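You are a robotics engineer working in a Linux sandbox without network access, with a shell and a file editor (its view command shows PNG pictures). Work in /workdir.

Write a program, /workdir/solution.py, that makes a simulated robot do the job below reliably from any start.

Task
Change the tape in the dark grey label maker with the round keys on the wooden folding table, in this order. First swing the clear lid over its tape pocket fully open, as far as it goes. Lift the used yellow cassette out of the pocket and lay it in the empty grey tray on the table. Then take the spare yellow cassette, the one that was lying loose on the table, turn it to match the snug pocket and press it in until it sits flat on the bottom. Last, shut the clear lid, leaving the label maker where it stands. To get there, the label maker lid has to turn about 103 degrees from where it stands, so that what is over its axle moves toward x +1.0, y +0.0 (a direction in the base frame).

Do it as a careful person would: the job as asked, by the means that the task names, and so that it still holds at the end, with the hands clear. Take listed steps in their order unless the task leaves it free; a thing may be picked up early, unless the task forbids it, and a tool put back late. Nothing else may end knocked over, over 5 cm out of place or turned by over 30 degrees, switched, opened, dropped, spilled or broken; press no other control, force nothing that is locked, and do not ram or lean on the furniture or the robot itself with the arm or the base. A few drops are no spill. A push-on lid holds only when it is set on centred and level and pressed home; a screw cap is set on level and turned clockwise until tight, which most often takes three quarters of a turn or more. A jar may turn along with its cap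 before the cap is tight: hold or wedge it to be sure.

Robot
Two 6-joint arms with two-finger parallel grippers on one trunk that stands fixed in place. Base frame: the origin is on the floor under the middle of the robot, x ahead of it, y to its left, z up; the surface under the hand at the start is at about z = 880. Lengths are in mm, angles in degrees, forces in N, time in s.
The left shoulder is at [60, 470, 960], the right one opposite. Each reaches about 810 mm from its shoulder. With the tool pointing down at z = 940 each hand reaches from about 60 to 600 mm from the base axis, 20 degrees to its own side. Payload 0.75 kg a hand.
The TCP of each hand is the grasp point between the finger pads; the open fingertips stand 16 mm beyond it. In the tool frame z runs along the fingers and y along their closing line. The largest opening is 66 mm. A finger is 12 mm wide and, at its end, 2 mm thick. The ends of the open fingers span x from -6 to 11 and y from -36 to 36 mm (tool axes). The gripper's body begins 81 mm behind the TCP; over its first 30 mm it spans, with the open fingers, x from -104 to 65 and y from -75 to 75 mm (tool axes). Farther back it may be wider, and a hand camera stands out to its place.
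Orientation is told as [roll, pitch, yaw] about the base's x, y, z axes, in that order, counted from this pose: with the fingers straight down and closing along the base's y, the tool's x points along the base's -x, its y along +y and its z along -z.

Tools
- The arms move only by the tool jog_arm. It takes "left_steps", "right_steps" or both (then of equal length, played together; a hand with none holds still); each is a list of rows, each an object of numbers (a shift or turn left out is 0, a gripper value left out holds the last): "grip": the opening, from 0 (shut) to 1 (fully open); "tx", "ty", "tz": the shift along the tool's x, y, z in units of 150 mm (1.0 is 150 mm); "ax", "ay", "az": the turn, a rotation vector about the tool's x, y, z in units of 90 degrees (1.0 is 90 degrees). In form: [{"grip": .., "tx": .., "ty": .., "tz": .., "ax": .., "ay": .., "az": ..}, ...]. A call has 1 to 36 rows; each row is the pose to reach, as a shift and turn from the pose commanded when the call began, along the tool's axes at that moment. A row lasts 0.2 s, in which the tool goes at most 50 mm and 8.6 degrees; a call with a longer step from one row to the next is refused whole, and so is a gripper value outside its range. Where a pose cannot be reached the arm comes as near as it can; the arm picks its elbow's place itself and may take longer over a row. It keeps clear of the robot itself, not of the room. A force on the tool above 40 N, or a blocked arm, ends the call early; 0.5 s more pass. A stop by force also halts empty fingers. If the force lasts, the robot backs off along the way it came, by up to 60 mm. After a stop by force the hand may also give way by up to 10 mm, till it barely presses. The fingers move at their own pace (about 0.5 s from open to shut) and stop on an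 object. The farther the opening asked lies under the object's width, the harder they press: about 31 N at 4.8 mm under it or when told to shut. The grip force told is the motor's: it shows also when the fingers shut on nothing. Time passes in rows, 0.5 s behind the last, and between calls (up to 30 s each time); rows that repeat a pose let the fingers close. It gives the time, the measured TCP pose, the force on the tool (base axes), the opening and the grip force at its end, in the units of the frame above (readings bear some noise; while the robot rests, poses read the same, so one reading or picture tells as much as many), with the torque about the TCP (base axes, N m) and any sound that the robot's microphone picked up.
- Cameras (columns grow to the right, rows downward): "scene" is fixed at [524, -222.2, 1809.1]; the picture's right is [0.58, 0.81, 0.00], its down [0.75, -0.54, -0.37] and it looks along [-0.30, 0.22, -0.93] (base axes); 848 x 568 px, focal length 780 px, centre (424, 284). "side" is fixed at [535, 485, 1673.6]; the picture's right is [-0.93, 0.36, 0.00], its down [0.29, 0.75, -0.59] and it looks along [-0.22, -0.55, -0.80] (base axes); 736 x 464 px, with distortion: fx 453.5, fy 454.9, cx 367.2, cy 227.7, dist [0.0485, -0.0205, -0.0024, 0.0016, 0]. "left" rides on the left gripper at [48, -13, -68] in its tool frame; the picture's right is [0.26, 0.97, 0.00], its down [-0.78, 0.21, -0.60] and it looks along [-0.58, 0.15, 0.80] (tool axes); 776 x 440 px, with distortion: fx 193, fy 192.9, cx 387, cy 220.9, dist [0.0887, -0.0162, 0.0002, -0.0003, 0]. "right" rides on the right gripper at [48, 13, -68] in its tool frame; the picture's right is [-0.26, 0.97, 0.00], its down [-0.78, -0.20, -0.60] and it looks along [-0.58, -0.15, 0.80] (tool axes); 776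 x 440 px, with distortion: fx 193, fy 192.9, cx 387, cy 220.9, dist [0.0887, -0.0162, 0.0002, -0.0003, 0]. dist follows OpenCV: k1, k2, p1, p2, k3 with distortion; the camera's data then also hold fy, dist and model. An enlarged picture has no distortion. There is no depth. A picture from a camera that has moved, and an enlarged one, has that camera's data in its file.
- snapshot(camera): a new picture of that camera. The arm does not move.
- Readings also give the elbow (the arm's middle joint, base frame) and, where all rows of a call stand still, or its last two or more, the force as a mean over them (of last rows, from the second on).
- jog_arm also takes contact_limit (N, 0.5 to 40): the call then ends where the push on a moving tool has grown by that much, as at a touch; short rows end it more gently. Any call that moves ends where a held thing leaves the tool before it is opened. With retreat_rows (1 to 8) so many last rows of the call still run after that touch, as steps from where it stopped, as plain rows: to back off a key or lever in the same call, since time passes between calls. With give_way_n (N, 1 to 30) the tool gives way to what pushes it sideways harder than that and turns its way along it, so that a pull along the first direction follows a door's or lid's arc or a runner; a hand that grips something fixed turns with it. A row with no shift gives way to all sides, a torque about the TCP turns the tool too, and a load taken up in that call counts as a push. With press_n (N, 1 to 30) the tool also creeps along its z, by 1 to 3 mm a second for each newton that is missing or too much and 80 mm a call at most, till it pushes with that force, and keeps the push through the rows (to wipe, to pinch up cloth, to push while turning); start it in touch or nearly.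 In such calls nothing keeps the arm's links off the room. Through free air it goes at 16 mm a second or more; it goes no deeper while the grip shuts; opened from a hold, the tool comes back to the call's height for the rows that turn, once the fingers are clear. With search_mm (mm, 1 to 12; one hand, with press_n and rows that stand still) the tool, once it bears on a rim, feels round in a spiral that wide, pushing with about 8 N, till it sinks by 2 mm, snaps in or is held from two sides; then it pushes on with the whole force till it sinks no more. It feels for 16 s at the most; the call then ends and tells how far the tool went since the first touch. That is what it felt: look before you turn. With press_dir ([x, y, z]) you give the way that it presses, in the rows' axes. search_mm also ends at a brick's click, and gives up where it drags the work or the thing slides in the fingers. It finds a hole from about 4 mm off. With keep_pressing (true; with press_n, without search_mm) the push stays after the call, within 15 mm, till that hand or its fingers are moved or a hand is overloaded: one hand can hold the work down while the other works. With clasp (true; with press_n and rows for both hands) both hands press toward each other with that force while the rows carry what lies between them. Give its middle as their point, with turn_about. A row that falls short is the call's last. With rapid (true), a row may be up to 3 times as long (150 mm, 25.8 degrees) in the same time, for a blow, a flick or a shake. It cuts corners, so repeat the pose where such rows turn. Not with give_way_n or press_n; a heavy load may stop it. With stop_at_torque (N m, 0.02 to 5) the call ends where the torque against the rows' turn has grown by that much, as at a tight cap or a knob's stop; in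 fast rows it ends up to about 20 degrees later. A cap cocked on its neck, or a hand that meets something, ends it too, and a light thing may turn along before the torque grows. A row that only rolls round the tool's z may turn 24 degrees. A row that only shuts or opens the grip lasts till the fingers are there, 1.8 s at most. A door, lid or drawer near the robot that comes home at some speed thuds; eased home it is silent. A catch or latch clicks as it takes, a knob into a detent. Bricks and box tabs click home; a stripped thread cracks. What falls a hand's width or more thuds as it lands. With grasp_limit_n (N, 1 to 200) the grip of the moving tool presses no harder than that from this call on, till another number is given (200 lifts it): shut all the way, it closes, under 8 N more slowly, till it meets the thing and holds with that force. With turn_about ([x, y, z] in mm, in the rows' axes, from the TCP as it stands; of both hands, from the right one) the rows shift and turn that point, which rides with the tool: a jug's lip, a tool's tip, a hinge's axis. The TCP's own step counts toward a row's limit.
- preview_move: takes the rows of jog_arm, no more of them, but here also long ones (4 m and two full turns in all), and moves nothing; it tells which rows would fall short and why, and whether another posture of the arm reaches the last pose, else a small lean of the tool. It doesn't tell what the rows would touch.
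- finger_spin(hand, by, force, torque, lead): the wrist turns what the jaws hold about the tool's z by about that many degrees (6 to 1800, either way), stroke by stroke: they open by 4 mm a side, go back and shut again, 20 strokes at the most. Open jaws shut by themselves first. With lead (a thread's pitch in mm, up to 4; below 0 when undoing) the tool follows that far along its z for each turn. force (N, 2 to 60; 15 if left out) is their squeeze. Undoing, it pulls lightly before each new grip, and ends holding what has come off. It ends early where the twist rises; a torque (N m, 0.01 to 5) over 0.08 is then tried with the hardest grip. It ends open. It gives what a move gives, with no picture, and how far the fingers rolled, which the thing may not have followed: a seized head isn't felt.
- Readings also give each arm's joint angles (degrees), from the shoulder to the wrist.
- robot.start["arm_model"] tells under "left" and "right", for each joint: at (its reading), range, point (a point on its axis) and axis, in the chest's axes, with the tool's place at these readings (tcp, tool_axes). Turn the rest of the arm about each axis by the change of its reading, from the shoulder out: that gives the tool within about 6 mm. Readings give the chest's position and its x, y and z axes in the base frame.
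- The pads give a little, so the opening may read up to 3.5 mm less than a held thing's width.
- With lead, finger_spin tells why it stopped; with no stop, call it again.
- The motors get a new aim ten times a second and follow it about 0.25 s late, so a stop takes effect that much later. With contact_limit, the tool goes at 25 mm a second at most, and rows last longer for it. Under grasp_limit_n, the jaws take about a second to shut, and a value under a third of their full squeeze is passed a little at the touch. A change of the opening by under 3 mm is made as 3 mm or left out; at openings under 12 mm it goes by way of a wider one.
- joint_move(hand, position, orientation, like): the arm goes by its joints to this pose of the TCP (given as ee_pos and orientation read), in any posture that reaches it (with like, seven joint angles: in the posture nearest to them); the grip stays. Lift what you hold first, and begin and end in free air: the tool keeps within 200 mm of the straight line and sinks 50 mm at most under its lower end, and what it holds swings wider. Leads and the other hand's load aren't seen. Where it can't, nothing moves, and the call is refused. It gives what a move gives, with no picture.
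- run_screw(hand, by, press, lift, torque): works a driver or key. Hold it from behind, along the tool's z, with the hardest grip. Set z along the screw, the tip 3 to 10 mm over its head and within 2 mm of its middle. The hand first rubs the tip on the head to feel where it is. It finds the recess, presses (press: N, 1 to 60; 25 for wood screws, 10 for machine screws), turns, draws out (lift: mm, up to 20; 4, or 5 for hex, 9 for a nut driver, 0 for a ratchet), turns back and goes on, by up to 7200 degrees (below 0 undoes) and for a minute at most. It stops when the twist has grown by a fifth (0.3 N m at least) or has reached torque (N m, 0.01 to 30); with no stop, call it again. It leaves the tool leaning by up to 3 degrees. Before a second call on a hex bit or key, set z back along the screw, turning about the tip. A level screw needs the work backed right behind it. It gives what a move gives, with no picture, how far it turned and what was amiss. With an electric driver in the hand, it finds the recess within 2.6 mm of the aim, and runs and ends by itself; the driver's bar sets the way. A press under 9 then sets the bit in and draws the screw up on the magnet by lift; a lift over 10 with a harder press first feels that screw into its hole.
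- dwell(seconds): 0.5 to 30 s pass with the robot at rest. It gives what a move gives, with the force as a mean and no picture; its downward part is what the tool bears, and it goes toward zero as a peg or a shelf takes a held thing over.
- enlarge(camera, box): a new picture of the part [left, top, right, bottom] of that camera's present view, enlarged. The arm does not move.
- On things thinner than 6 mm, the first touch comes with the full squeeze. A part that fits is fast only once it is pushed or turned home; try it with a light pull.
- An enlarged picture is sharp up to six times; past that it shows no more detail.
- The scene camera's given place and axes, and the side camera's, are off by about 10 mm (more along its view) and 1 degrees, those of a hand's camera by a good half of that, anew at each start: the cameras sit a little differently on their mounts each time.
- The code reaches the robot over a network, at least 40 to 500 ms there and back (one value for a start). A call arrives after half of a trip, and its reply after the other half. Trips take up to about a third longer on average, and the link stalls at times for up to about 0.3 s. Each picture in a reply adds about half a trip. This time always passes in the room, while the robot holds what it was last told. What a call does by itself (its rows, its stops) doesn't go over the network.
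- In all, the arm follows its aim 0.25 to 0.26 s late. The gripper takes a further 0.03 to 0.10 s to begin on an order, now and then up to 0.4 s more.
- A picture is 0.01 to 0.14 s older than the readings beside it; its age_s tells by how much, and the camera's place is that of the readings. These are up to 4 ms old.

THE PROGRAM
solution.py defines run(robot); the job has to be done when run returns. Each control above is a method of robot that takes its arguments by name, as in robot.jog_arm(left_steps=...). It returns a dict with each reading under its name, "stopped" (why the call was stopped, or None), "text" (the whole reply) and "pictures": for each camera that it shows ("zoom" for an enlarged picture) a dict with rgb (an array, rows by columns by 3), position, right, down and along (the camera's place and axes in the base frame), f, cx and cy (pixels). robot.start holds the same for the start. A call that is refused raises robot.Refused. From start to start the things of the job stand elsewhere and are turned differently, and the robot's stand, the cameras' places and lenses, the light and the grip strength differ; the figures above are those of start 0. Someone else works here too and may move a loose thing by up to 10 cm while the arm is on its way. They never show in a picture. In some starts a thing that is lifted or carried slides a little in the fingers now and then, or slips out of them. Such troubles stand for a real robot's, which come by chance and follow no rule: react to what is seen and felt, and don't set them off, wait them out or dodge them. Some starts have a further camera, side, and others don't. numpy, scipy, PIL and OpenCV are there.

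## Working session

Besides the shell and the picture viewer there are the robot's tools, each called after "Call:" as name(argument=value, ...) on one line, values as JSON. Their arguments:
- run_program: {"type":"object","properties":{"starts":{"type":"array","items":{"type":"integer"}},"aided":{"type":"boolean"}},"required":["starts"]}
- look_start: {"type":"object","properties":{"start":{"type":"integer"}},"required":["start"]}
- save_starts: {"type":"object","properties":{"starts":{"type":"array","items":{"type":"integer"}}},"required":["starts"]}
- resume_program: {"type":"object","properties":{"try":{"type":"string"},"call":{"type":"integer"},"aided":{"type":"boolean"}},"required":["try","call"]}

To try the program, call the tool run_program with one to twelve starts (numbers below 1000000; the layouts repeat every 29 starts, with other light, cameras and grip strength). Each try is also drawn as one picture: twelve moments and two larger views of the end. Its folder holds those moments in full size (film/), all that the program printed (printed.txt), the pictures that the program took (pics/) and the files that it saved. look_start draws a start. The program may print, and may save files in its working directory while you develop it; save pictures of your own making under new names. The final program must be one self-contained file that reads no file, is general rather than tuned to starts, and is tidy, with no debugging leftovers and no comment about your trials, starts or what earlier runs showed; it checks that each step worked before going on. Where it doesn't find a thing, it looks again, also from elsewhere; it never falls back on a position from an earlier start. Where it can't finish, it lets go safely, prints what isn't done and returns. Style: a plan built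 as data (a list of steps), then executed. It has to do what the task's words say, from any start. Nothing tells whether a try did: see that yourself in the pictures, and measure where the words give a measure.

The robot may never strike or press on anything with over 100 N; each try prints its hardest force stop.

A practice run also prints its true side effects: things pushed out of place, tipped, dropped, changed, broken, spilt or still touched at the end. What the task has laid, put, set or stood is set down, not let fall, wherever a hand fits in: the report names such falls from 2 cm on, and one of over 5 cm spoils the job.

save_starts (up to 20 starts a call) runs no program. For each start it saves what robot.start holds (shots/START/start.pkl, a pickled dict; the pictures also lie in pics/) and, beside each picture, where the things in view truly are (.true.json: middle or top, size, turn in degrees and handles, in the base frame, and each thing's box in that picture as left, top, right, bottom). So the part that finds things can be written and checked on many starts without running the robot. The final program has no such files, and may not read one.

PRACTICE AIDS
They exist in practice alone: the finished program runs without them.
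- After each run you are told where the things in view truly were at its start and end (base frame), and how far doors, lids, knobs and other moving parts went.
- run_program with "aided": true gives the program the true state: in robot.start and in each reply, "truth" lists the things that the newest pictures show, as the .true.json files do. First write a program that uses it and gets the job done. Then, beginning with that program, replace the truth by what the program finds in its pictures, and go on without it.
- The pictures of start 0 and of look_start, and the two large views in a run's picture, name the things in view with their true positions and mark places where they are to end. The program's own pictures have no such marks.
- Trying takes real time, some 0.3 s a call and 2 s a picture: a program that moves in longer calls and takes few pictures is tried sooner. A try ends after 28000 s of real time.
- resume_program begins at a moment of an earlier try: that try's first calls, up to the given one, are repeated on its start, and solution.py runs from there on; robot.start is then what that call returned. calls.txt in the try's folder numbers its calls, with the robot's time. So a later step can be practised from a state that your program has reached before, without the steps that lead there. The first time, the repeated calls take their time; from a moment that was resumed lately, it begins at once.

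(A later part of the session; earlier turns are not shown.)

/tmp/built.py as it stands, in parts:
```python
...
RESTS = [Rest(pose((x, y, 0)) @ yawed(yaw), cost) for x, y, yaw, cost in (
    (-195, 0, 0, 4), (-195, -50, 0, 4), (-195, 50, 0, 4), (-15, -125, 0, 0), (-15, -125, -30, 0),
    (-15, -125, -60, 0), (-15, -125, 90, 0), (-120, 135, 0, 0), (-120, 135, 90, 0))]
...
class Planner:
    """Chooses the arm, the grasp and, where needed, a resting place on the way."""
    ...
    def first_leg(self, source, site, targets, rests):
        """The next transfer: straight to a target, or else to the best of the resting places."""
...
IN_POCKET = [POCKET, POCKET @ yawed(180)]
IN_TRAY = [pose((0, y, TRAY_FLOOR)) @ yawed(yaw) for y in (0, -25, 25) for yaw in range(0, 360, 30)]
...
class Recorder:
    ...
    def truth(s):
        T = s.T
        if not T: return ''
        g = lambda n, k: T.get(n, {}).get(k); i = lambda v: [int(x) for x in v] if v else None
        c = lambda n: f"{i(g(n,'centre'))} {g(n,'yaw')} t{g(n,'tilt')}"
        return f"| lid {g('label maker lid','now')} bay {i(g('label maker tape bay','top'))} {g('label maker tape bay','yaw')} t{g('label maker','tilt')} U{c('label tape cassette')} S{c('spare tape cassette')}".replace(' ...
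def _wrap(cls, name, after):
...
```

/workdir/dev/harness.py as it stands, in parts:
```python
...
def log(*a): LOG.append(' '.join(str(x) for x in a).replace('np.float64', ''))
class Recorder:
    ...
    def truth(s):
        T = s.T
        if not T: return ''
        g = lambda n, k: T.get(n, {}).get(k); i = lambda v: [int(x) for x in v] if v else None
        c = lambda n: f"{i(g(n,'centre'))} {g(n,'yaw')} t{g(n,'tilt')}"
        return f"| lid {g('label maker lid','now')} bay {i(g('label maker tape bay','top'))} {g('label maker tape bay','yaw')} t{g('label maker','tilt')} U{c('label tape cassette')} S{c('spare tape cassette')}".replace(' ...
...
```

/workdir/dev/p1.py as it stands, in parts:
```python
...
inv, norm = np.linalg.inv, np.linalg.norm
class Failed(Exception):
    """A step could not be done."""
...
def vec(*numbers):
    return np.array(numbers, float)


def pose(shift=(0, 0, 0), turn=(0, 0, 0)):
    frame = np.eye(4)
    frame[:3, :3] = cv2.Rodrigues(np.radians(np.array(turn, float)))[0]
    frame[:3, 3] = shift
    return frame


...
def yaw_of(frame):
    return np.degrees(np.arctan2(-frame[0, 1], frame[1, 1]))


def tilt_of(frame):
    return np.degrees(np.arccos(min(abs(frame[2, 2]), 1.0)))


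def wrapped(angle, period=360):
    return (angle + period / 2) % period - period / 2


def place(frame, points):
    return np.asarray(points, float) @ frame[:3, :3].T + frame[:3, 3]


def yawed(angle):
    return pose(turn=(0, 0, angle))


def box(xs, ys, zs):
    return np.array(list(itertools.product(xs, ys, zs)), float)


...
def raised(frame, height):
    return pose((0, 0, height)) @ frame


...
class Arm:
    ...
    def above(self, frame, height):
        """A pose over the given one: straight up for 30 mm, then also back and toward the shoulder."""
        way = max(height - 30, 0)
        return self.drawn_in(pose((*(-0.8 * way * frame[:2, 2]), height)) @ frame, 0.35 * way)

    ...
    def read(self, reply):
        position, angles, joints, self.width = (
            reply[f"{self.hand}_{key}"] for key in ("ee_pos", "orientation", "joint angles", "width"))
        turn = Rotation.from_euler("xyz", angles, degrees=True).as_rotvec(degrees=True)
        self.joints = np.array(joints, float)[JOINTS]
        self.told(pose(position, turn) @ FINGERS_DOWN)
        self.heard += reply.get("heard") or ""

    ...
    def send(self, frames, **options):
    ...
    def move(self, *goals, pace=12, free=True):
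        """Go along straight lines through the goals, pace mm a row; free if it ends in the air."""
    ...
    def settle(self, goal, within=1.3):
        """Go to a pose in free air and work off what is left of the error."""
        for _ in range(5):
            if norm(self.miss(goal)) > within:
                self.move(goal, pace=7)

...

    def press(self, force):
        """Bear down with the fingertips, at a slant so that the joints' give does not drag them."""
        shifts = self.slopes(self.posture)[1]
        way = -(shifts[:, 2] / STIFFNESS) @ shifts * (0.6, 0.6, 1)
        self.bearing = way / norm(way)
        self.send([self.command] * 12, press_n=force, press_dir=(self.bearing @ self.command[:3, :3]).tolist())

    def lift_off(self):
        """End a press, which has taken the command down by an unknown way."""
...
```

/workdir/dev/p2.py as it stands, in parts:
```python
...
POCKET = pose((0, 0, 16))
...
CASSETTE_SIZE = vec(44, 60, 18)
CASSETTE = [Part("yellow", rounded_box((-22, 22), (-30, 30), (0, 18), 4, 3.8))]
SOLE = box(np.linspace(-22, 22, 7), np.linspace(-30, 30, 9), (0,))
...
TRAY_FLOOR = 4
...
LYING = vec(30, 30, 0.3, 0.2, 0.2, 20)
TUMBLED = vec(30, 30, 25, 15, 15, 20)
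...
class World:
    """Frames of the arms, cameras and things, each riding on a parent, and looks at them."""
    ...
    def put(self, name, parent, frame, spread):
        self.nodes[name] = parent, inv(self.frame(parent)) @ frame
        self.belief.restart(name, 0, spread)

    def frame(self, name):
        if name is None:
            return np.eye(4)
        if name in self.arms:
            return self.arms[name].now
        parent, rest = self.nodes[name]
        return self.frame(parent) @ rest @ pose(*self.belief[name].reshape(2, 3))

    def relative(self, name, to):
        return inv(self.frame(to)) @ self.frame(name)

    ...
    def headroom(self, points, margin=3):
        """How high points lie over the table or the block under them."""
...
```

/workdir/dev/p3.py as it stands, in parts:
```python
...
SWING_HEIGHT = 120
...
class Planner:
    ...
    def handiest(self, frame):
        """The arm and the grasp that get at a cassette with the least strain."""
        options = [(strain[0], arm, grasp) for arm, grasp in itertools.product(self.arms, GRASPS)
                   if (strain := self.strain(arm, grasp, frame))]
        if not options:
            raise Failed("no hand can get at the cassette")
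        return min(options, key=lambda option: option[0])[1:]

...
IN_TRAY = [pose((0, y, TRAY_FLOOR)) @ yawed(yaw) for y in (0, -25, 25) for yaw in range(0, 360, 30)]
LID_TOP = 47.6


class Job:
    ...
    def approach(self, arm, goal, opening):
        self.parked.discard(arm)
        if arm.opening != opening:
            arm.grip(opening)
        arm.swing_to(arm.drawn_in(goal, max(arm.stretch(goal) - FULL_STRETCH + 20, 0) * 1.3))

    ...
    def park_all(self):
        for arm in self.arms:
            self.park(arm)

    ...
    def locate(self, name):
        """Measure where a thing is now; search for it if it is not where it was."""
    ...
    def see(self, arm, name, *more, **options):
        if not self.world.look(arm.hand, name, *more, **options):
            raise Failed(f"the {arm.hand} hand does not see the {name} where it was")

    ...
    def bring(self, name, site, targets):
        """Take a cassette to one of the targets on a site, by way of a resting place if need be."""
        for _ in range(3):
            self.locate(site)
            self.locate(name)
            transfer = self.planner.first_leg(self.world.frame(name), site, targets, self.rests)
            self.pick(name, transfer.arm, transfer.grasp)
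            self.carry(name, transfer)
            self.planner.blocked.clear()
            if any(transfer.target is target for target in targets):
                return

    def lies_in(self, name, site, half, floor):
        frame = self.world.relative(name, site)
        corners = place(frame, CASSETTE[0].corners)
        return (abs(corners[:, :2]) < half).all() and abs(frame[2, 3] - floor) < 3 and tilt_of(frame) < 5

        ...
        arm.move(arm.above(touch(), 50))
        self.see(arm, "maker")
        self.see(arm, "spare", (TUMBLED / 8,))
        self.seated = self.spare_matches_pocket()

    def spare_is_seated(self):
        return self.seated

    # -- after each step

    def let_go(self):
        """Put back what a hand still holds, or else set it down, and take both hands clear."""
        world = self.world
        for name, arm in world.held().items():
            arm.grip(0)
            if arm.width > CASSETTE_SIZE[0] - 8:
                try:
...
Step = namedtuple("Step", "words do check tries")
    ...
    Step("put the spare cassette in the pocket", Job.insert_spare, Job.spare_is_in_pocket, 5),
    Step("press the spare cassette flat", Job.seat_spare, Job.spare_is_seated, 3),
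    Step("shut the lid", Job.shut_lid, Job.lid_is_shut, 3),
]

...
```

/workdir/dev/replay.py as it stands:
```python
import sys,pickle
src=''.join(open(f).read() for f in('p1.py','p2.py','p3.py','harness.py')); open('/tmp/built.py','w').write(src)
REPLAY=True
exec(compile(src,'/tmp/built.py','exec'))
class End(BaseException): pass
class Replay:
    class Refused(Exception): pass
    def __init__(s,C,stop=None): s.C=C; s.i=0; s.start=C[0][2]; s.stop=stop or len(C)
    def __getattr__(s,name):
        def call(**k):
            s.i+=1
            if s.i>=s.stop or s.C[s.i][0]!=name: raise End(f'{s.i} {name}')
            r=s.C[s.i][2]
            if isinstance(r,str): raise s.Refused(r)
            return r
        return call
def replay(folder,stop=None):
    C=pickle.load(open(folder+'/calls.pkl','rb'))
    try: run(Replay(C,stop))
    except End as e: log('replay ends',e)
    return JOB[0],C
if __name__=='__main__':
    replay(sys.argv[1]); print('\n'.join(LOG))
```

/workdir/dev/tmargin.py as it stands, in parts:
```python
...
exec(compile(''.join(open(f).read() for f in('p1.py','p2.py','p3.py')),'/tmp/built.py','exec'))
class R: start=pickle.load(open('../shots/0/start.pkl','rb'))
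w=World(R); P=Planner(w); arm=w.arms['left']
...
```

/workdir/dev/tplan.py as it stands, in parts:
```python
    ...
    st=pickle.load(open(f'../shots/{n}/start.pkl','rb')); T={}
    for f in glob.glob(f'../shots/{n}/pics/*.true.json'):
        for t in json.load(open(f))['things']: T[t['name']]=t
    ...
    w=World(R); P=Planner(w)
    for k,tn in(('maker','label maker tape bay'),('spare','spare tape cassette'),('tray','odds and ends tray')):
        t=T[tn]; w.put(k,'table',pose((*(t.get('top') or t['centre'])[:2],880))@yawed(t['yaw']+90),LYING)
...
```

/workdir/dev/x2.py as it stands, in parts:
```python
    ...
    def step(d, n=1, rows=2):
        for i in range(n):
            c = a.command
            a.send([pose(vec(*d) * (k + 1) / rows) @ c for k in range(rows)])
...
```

```bash
cd /workdir/dev && cat > tmove.py <<'EOF'
# planner coverage after a random shift of a cassette or the tray. usage: tmove.py seed seconds
from replay import *
import json,glob,time,replay as rp
rng=np.random.default_rng(int(sys.argv[1])); L={}
for n in range(20):
    T={}
    for f in glob.glob(f'../shots/{n}/pics/*.true.json'):
        for t in json.load(open(f))['things']: T[t['name']]=t
    L[n]=[(*(T[k].get('top') or T[k]['centre'])[:2],T[k]['yaw']) for k in('label maker tape bay','odds and ends tray','spare tape cassette')]
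for n,v in {20:(460,50,311,-209,-89,423,347,129),21:(460,50,291,-240,-179,380,187,-177),22:(460,50,366,-218,161,379,285,21),23:(510,50,367,-216,159,411,202,-177),24:(460,50,341,-260,-14,422,293,-124),25:(460,100,341,-181,-165,417,367,-18),26:(510,50,407,-178,3,383,232,81),27:(460,0,299,-276,-88,437,244,112),28:(460,50,303,-235,5,357,237,-108)}.items():
    L[n]=[(*v[:2],-90),v[2:5],v[5:]]
class R: start=pickle.load(open('../shots/0/start.pkl','rb')); calls=[]
rp.REC=R; w=World(R); P=Planner(w)
def setup(n):
    for k,t in zip(('maker','tray','spare'),L[n]): w.put(k,'table',pose((*t[:2],880))@yawed(t[2]+90),LYING)
def legs(src,site,tg):
    out=[]
    for i in range(4):
        t=P.first_leg(src,site,tg,lambda:[r for r in RESTS if w.headroom(place(w.frame('maker')@r.frame,box(range(-26,27,13),range(-48,49,12),(0,))),1).min()>-1]); out.append(t)
        src=w.frame(t.site)@t.target
        if any(t.target is q for q in tg): return out
    raise Failed('loop')
def shifted(F,pts,skip=None):
    for _ in range(200):
        a=rng.uniform(0,2*np.pi); G=pose(rng.uniform(25,100)*vec(np.cos(a),np.sin(a),0))@F
        keep=w.nodes.pop(skip) if skip else None
        p=place(G,pts); q=place(inv(w.frame('maker')),p)
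        ok=w.headroom(p,1).min()>-1 and G[0,3]>240 and not ((abs(q[:,0]-60)<28)&(abs(q[:,1]-190)<45)|(abs(q[:,0]-60)<50)&(abs(q[:,1]-320)<40)|(abs(q[:,0]-140)<110)&(abs(q[:,1]+380)<110)).any()
        if skip: w.nodes[skip]=keep
        if ok: return G
if __name__=='__main__':
  t0=time.time(); stat={}
  while time.time()-t0<float(sys.argv[2]):
    n=int(rng.integers(29)); setup(n); M=w.frame('maker'); case=rng.choice(list(sys.argv[3]))
    src,site,tg=(M@POCKET,'tray',IN_TRAY) if case in 'BC' else (w.frame('spare'),'maker',IN_POCKET)
    if case in 'BD':
        l=legs(src,site,tg)
        if len(l)==1: continue
        src=M@l[0].target
    if case=='C':
        G=shifted(w.frame('tray'),box(range(-60,61,20),range(-90,91,20),(0,)),'tray')
        if G is None: continue
        w.put('tray','table',G,LYING)
    else: G=src=shifted(src,SOLE)
    try: l=legs(src,site,tg); r=f'{len(l)}'
    except Failed as e:
        r='fail'; print(case,n,M[:2,3],(inv(M)@G)[:2,3].round(),round(wrapped(yaw_of(G),180)),e,flush=True)
    stat[case,r]=stat.get((case,r),0)+1
  print(sorted((str(k[0]),k[1],v) for k,v in stat.items()))
EOF
export OMP_NUM_THREADS=1 OPENBLAS_NUM_THREADS=1
(timeout 570 python tmove.py 1 520 AAB > /tmp/m1.txt 2>&1 & timeout 570 python tmove.py 2 520 ABCD > /tmp/m2.txt 2>&1; wait); head -40 /tmp/m1.txt /tmp/m2.txt | cut -c1-250
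```

```text
==> /tmp/m1.txt <==
B 13 [460.  50.] [-161. -103.] 0 no hand can take the cassette there
B 15 [460.  50.] [-157. -141.] 0 no hand can take the cassette there
A 13 [460.  50.] [28. 93.] -87 no hand can take the cassette there
[('A', '1', 107), ('A', '2', 4), ('A', 'fail', 1), ('B', '1', 42), ('B', 'fail', 2)]

==> /tmp/m2.txt <==
[('A', '1', 32), ('A', '2', 1), ('B', '1', 25), ('C', '1', 11), ('C', '2', 24), ('D', '1', 1)]
```

```bash
cd /workdir/dev && cp p1.py p1_v2.bak && cp p2.py p2_v2.bak && cp p3.py p3_v2.bak && python - <<'EOF'
def rep(s,a,b):
    assert s.count(a)==1,(a,s.count(a)); return s.replace(a,b)
s=open('p1.py').read()
s=rep(s,'''    def press(self, force):
        """Bear down with the fingertips, at a slant so that the joints' give does not drag them."""
''','''    def press(self, force, slide=(0, 0, 0)):
        """Bear down with the fingertips, at a slant so that the joints' give does not drag them; then slide."""
''')
s=rep(s,'''        self.send([self.command] * 12, press_n=force, press_dir=(self.bearing @ self.command[:3, :3]).tolist())
''','''        shifts = np.linspace((0, 0, 0), slide, int(norm(slide) / 2.5) + 1)
        self.send([self.command] * 11 + [pose(shift) @ self.command for shift in shifts],
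                  press_n=force, press_dir=(self.bearing @ self.command[:3, :3]).tolist())
''')
open('p1.py','w').write(s)

s=open('p3.py').read()
s=rep(s,'''LID_TOP = 47.6
''','''LID_TOP = 47.6
OFF_CENTRE = 7
''')
s=rep(s,'''            self.locate(site)
            self.locate(name)
            transfer =''','''            self.locate(site)
            self.locate(name)
            if self.lies_in_pocket(name) and norm(self.to_middle(name)) > OFF_CENTRE:
                self.press_on(name)
                self.park_all()
            transfer =''')
a=s.index('    def lies_in(self'); b=s.index('    # -- after each step')
s=s[:a]+'''    def press_on(self, name):
        """Press on a cassette in the pocket; if it lies off the middle, slide it there by its top."""
        world = self.world
        arm, grasp = self.planner.handiest(world.frame("maker") @ POCKET)

        def touch():
            top = place(world.relative(name, "maker"), (0, 0, CASSETTE_SIZE[2] + 2))
            return world.frame("maker") @ pose(top - (0, 0, grasp.height)) @ grasp.tool

        self.approach(arm, arm.above(touch(), SWING_HEIGHT), 0)
        self.see(arm, "maker")
        arm.move(raised(touch(), 30))
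        self.see(arm, "maker")
        self.see(arm, name)
        arm.settle(raised(touch(), 7), within=3)
        if norm(self.to_middle(name)) > OFF_CENTRE - 2:
            arm.press(3, self.to_middle(name))
        else:
            arm.press(8)
        arm.lift_off()
        arm.move(arm.above(touch(), 50))
        self.see(arm, "maker")
        self.see(arm, name, (TUMBLED / 8, LYING))

    def to_middle(self, name):
        return (self.world.frame("maker") - self.world.frame(name))[:3, 3] * (1, 1, 0)

    def lies_in(self, name, site, half, floor):
        frame = self.world.relative(name, site)
        corners = place(frame, CASSETTE[0].corners)
        return (abs(corners[:, :2]) < half).all() and abs(frame[2, 3] - floor) < 3 and tilt_of(frame) < 5

    def lies_in_pocket(self, name):
        return self.lies_in(name, "maker", (36, 64), POCKET[2, 3])

    def remove_used(self, attempt):
        if not self.used_is_in_tray():
            self.bring("used", "tray", IN_TRAY)

    def used_is_in_tray(self):
        self.locate("tray")
        self.locate("used")
        return self.lies_in("used", "tray", (60, 90), TRAY_FLOOR)

    def insert_spare(self, attempt):
        self.bring("spare", "maker", IN_POCKET)

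    def spare_matches_pocket(self):
        return self.lies_in_pocket("spare") and abs(wrapped(yaw_of(self.world.relative("spare", "maker")), 180)) < 8

    def spare_is_in_pocket(self):
        self.locate("maker")
        self.locate("spare")
        return self.spare_matches_pocket()

    def seat_spare(self, attempt):
        if attempt and not self.spare_is_in_pocket():
            self.insert_spare(attempt)
            self.park_all()
        self.press_on("spare")
        self.seated = self.spare_matches_pocket() and norm(self.to_middle("spare")) < OFF_CENTRE

    def spare_is_seated(self):
        return self.seated

'''+s[b:]
s=rep(s,'''Job.spare_is_seated, 3),
    Step("shut the lid", Job.shut_lid, Job.lid_is_shut, 3),
''','''Job.spare_is_seated, 5),
    Step("shut the lid", Job.shut_lid, Job.lid_is_shut, 3),
    Step("see that the used cassette still lies in the tray", Job.remove_used, Job.used_is_in_tray, 2),
''')
open('p3.py','w').write(s)
EOF
cat faults.py | head -40
cat > corner.py <<'EOF'

# ======================= dev: push each cassette into a corner of the pocket once
CORNERS = [(-9, -27), (9, 27), (-9, 27), (9, -27), (0, 28), (-9, -24)]
def _corner(job, name):
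    k = (int(abs(job.world.robot.start['left_ee_pos'][0]) * 10) + (name == 'spare') * 3) % len(CORNERS)
    off = job.world.frame('maker')[:3, :3] @ vec(*CORNERS[k], 0); plain = job.to_middle
    log('>> cornering', name, CORNERS[k]); job.to_middle = lambda n: plain(n) + off
    try:
        for _ in range(2):
            if norm(job.to_middle(name)) > 6: job.press_on(name); job.park_all()
    except Failed as e: log('>> cornering failed', e); job.park_all()
    finally: del job.to_middle
    log('>> cornered', job.world.relative(name, 'maker')[:3, 3], REC.truth())
_carry2 = carry_out
def carry_out(robot, job, step):
    if step.words.startswith('lay the used'): _corner(job, 'used')
    if step.words.startswith('press the spare'): _corner(job, 'spare')
    return _carry2(robot, job, step)
EOF
cat p1.py p2.py p3.py harness.py corner.py > ../solution.py
```

```text
# ======================= dev: own drops, to practise the recovery
DROPPED = {}
_carry_job = Job.carry
def _faulty(self, name, transfer):
    key = name
    rng = np.random.default_rng(int(abs(sum(REC.start['left_ee_pos']) * 10)) + 7 * len(name) + DROPPED.get(key, 0))
    if DROPPED.get(key, 0) >= 1 or transfer is self.way_back: return _carry_job(self, name, transfer)
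    DROPPED[key] = DROPPED.get(key, 0) + 1
    arm = transfer.arm; share = rng.uniform(0.1, 1.0)
    def send(frames, **o):
        del arm.send
        arm.send(frames[:max(1, int(len(frames) * share))], **o)
        keep = arm.opening; arm.opening = FULL_OPENING; arm.send([arm.command] * 4); arm.opening = keep; arm.send([arm.command] * 5)
        log('  FAULT', name, round(share, 2), REC.truth())
        arm.command, arm.pushing = arm.forward(arm.joints), None
        raise Failed('injected drop')
    arm.send = send
    return _carry_job(self, name, transfer)
Job.carry = _faulty
```

Call:
run_program(starts=[27,16,25], aided=true)

```text
start 27: the program ran to its end; ended at 327 s after 250 calls; force stops 0; side effects: none; picture: runs/022_start27/film.png
truly, at the start (base frame, mm): label maker lid middle [458.0, 0.0, 925.0], turned to -0.0 degrees (shut 0.0, open 105.0); label tape cassette middle [460.0, 0.0, 905.0], turned -90.0 degrees; odds and ends tray middle [299.0, -276.0, 895.0], turned -88.0 degrees; spare tape cassette middle [437.0, 244.0, 889.0], turned 112.0 degrees; label maker tape bay top [460.0, 0.0, 896.0], turned -90.0 degrees; label maker power key middle [322.0, 35.0, 923.0], slid to -0.0 (shut 0.0, open 4.0); label maker print key middle [322.0, -35.0, 923.0], slid to -0.0 (shut 0.0, open 4.0); label maker sheets key middle [357.0, -40.0, 923.0], slid to -0.0 (shut 0.0, open 4.0); label maker socks key middle [357.0, 40.0, 923.0], slid to -0.0 (shut 0.0, open 4.0); label maker towels key middle [357.0, 0.0, 923.0], slid to -0.0 (shut 0.0, open 4.0); label maker middle [400.0, -40.0, 900.0], turned -90.0 degrees; stain brush middle [520.0, 190.0, 897.0], turned -80.0 degrees; sponge middle [520.0, 320.0, 896.0];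 kitchen scale tare button middle [514.0, -435.0, 899.0], slid to -0.0 (shut 0.0, open 2.0); label maker cord middle [610.0, 12.0, 890.0]; yellow dishcloth middle [343.0, -502.0, 881.0], its own corners [[249.0, -408.0, 881.0], [236.0, -576.0, 881.0], [432.0, -592.0, 883.0], [446.0, -425.0, 881.0]], 100% lying open
truly, at the end (base frame, mm): label maker lid middle [459.0, 0.0, 925.0], turned to -0.0 degrees (shut 0.0, open 105.0); label tape cassette middle [298.0, -276.0, 893.0], turned -119.0 degrees; odds and ends tray middle [299.0, -276.0, 895.0], turned -88.0 degrees; spare tape cassette middle [458.0, -4.0, 905.0], turned 90.0 degrees; label maker tape bay top [461.0, 0.0, 896.0], turned -90.0 degrees; label maker power key middle [323.0, 36.0, 923.0], slid to -0.0 (shut 0.0, open 4.0); label maker print key middle [323.0, -34.0, 923.0], slid to -0.0 (shut 0.0, open 4.0); label maker socks key middle [358.0, 41.0, 923.0], slid to -0.0 (shut 0.0, open 4.0); label maker sheets key middle [358.0, -39.0, 923.0], slid to -0.0 (shut 0.0, open 4.0); yellow dishcloth middle [343.0, -502.0, 881.0], its own corners [[249.0, -408.0, 881.0], [236.0, -576.0, 881.0], [432.0, -592.0, 883.0], [446.0, -425.0, 881.0]], 100% lying open; label maker towels key middle [358.0, 1.0, 923.0], slid to -0.0 (shut 0.0, open 4.0); label maker middle [401.0, -40.0, 900.0], turned -90.0 degrees; sponge middle [520.0, 320.0, 896.0]; stain brush middle [520.0, 190.0, 897.0], turned -80.0 degrees; kitchen scale tare button middle [514.0, -435.0, 899.0], slid to -0.0 (shut 0.0, open 2.0); stain kit drawer middle [447.0, 210.0, 750.0], slid to 0.0 (shut 0.0, open 336.0)
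truly, parts that move: label maker lid turns from 0 (shut) to 105 (open) degrees: -0 at the start, -0 to 105 on the way, -0 at the end; label maker power key slides from 0 (shut) to 4 (open) mm: -0 at the start, -0 to -0 on the way, -0 at the end; label maker print key slides from 0 (shut) to 4 (open) mm: -0 at the start, -0 to -0 on the way, -0 at the end; label maker sheets key slides from 0 (shut) to 4 (open) mm: -0 at the start, -0 to -0 on the way, -0 at the end; label maker socks key slides from 0 (shut) to 4 (open) mm: -0 at the start, -0 to -0 on the way, -0 at the end; label maker towels key slides from 0 (shut) to 4 (open) mm: -0 at the start, -0 to -0 on the way, -0 at the end; kitchen scale tare button slides from 0 (shut) to 2 (open) mm: -0 at the start, -0 to -0 on the way, -0 at the end; stain kit drawer slides from 0 (shut) to 336 (open) mm: 0 at the start, 0 to 0 on the way, 0 at the end
lay the used cassette in the tray: no hand can take the cassette there
lay the used cassette in the tray: not done yet
press the spare cassette flat: not done yet
The tape is changed and the lid is shut.

start 16: the program ran to its end; ended at 142 s after 85 calls; force stops 0; side effects: none; picture: runs/022_start16/film.png
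truly, at the start (base frame, mm): label maker lid middle [508.0, 0.0, 925.0], turned to -0.0 degrees (shut 0.0, open 105.0); label tape cassette middle [510.0, 0.0, 905.0], turned -90.0 degrees; odds and ends tray middle [414.0, -286.0, 895.0], turned -88.0 degrees; spare tape cassette middle [357.0, 153.0, 889.0], turned 148.0 degrees; label maker tape bay top [510.0, 0.0, 896.0], turned -90.0 degrees; label maker power key middle [372.0, 35.0, 923.0], slid to -0.0 (shut 0.0, open 4.0); label maker print key middle [372.0, -35.0, 923.0], slid to -0.0 (shut 0.0, open 4.0); label maker socks key middle [407.0, 40.0, 923.0], slid to -0.0 (shut 0.0, open 4.0); label maker sheets key middle [407.0, -40.0, 923.0], slid to -0.0 (shut 0.0, open 4.0); label maker towels key middle [407.0, 0.0, 923.0], slid to -0.0 (shut 0.0, open 4.0); label maker middle [450.0, -40.0, 900.0], turned -90.0 degrees; stain brush middle [570.0, 190.0, 897.0], turned -80.0 degrees; sponge middle [570.0, 320.0, 896.0]
truly, at the end (base frame, mm): label maker lid middle [564.0, -1.0, 968.0], turned to 105.0 degrees (shut 0.0, open 105.0); label tape cassette middle [501.0, -19.0, 905.0], turned -90.0 degrees; odds and ends tray middle [414.0, -286.0, 895.0], turned -88.0 degrees; spare tape cassette middle [357.0, 153.0, 889.0], turned 148.0 degrees; label maker tape bay top [511.0, 0.0, 896.0], turned -91.0 degrees; label maker middle [450.0, -40.0, 900.0], turned -91.0 degrees; label maker towels key middle [408.0, 1.0, 923.0], slid to -0.0 (shut 0.0, open 4.0); label maker sheets key middle [407.0, -39.0, 923.0], slid to -0.0 (shut 0.0, open 4.0); label maker socks key middle [408.0, 41.0, 923.0], slid to -0.0 (shut 0.0, open 4.0); label maker print key middle [372.0, -34.0, 923.0], slid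 to -0.0 (shut 0.0, open 4.0); label maker power key middle [373.0, 36.0, 923.0], slid to -0.0 (shut 0.0, open 4.0); label maker cord middle [661.0, 12.0, 890.0]; stain brush middle [570.0, 190.0, 897.0], turned -80.0 degrees; label maker plug middle [690.0, 125.0, 894.0], turned 0.0 degrees; brass door key middle [685.0, 195.0, 881.0], turned -70.0 degrees; stain kit drawer middle [497.0, 210.0, 750.0], slid to 0.0 (shut 0.0, open 336.0)
truly, parts that move: label maker lid turns from 0 (shut) to 105 (open) degrees: -0 at the start, -0 to 105 on the way, 105 at the end; label maker power key slides from 0 (shut) to 4 (open) mm: -0 at the start, -0 to -0 on the way, -0 at the end; label maker print key slides from 0 (shut) to 4 (open) mm: -0 at the start, -0 to -0 on the way, -0 at the end; label maker socks key slides from 0 (shut) to 4 (open) mm: -0 at the start, -0 to -0 on the way, -0 at the end; label maker sheets key slides from 0 (shut) to 4 (open) mm: -0 at the start, -0 to -0 on the way, -0 at the end; label maker towels key slides from 0 (shut) to 4 (open) mm: -0 at the start, -0 to -0 on the way, -0 at the end; kitchen scale tare button slides from 0 (shut) to 2 (open) mm: -0 at the start, -0 to -0 on the way, -0 at the end; stain kit drawer slides from 0 (shut) to 336 (open) mm: 0 at the start, 0 to 0 on the way, 0 at the end
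Traceback (most recent call last):
  File "solution.py", line 1413, in _corner
    if norm(job.to_middle(name)) > 6: job.press_on(name); job.park_all()
                                                          ~~~~~~~~~~~~^^
  File "solution.py", line 971, in park_all
    self.park(arm)
    ~~~~~~~~~^^^^^
  File "solution.py", line 965, in park
    arm.move(arm.above(arm.now, min(low, 30)), arm.above(arm.now, low), pace=16)
    ~~~~~~~~^^^^^^^^^^^^^^^^^^^^^^^^^^^^^^^^^^^^^^^^^^^^^^^^^^^^^^^^^^^^^^^^^^^^
  File "solution.py", line 1359, in g
    try: r = f(self, *a, **k)
             ~^^^^^^^^^^^^^^^
  File "solution.py", line 482, in move
    joints = self.reach(between(start, goal, (i + 1) / count), joints)
  File "solution.py", line 386, in reach
    raise Failed(f"the {self.hand} arm cannot reach the place")
<run_path>.Failed: the left arm cannot reach the place

During handling of the above exception, another exception occurred:

Traceback (most recent call last):
  File "solution.py", line 1399, in run
    try: _run(REC)
         ~~~~^^^^^
  File "solution.py", line 1323, in run
    if not carry_out(robot, job, step):
           ~~~~~~~~~^^^^^^^^^^^^^^^^^^
  File "solution.py", line 1419, in carry_out
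    if step.words.startswith('lay the used'): _corner(job, 'used')
                                              ~~~~~~~^^^^^^^^^^^^^
  File "solution.py", line 1414, in _corner
    except Failed as e: log('>> cornering failed', e); job.park_all()
                                                       ~~~~~~~~~~~~^^
  File "solution.py", line 971, in park_all
    self.park(arm)
    ~~~~~~~~~^^^^^
  File "solution.py", line 965, in park
    arm.move(arm.above(arm.now, min(low, 30)), arm.above(arm.now, low), pace=16)
    ~~~~~~~~^^^^^^^^^^^^^^^^^^^^^^^^^^^^^^^^^^^^^^^^^^^^^^^^^^^^^^^^^^^^^^^^^^^^
  File "solution.py", line 1359, in g
    try: r = f(self, *a, **k)
             ~^^^^^^^^^^^^^^^
  File "solution.py", line 482, in move
    joints = self.reach(between(start, goal, (i + 1) / count), joints)
  File "solution.py", line 386, in reach
    raise Failed(f"the {self.hand} arm cannot reach the place")
<run_path>.Failed: the left arm cannot reach the place

start 25: the program ran to its end; ended at 398 s after 275 calls; force stops 0; side effects: none; picture: runs/022_start25/film.png
truly, at the start (base frame, mm): label maker lid middle [458.0, 100.0, 925.0], turned to -0.0 degrees (shut 0.0, open 105.0); label tape cassette middle [460.0, 100.0, 905.0], turned -90.0 degrees; odds and ends tray middle [341.0, -181.0, 895.0], turned -165.0 degrees; spare tape cassette middle [417.0, 367.0, 889.0], turned -18.0 degrees; label maker tape bay top [460.0, 100.0, 896.0], turned -90.0 degrees; label maker socks key middle [357.0, 140.0, 923.0], slid to -0.0 (shut 0.0, open 4.0); label maker power key middle [322.0, 135.0, 923.0], slid to -0.0 (shut 0.0, open 4.0); label maker print key middle [322.0, 65.0, 923.0], slid to -0.0 (shut 0.0, open 4.0); label maker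 sheets key middle [357.0, 60.0, 923.0], slid to -0.0 (shut 0.0, open 4.0); label maker towels key middle [357.0, 100.0, 923.0], slid to -0.0 (shut 0.0, open 4.0); label maker middle [400.0, 60.0, 900.0], turned -90.0 degrees; stain brush middle [520.0, 290.0, 897.0], turned -80.0 degrees; sponge middle [520.0, 420.0, 896.0]; label maker plug middle [640.0, 225.0, 894.0], turned 0.0 degrees; label maker cord middle [610.0, 112.0, 890.0]; brass door key middle [635.0, 295.0, 881.0], turned -70.0 degrees
truly, at the end (base frame, mm): label maker lid middle [457.0, 99.0, 925.0], turned to -0.0 degrees (shut 0.0, open 105.0); label tape cassette middle [340.0, -175.0, 893.0], turned -165.0 degrees; odds and ends tray middle [340.0, -175.0, 895.0], turned -165.0 degrees; spare tape cassette middle [458.0, 99.0, 905.0], turned -91.0 degrees; label maker tape bay top [459.0, 99.0, 896.0], turned -91.0 degrees; label maker power key middle [321.0, 135.0, 923.0], slid to -0.0 (shut 0.0, open 4.0); label maker socks key middle [356.0, 140.0, 923.0], slid to -0.0 (shut 0.0, open 4.0); label maker towels key middle [356.0, 100.0, 923.0], slid to -0.0 (shut 0.0, open 4.0); label maker print key middle [321.0, 65.0, 923.0], slid to -0.0 (shut 0.0, open 4.0); yellow dishcloth middle [343.0, -402.0, 881.0], its own corners [[249.0, -308.0, 881.0], [236.0, -476.0, 881.0], [432.0, -492.0, 883.0], [446.0, -325.0, 881.0]], 100% lying open; label maker sheets key middle [355.0, 60.0, 923.0], slid to -0.0 (shut 0.0, open 4.0); label maker middle [398.0, 59.0, 900.0], turned -91.0 degrees; stain brush middle [520.0, 290.0, 897.0], turned -80.0 degrees; kitchen scale tare button middle [514.0, -335.0, 899.0], slid to -0.0 (shut 0.0, open 2.0); sponge middle [520.0, 420.0, 896.0]
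truly, parts that move: label maker lid turns from 0 (shut) to 105 (open) degrees: -0 at the start, -0 to 105 on the way, -0 at the end; label maker socks key slides from 0 (shut) to 4 (open) mm: -0 at the start, -0 to -0 on the way, -0 at the end; label maker power key slides from 0 (shut) to 4 (open) mm: -0 at the start, -0 to -0 on the way, -0 at the end; label maker print key slides from 0 (shut) to 4 (open) mm: -0 at the start, -0 to -0 on the way, -0 at the end; label maker sheets key slides from 0 (shut) to 4 (open) mm: -0 at the start, -0 to -0 on the way, -0 at the end; label maker towels key slides from 0 (shut) to 4 (open) mm: -0 at the start, -0 to -0 on the way, -0 at the end; stain kit drawer slides from 0 (shut) to 336 (open) mm: 0 at the start, 0 to 0 on the way, 0 at the end; kitchen scale tare button slides from 0 (shut) to 2 (open) mm: -0 at the start, -0 to -0 on the way, -0 at the end
lay the used cassette in the tray: no hand can take the cassette there
lay the used cassette in the tray: not done yet
press the spare cassette flat: not done yet
The tape is changed and the lid is shut.
```

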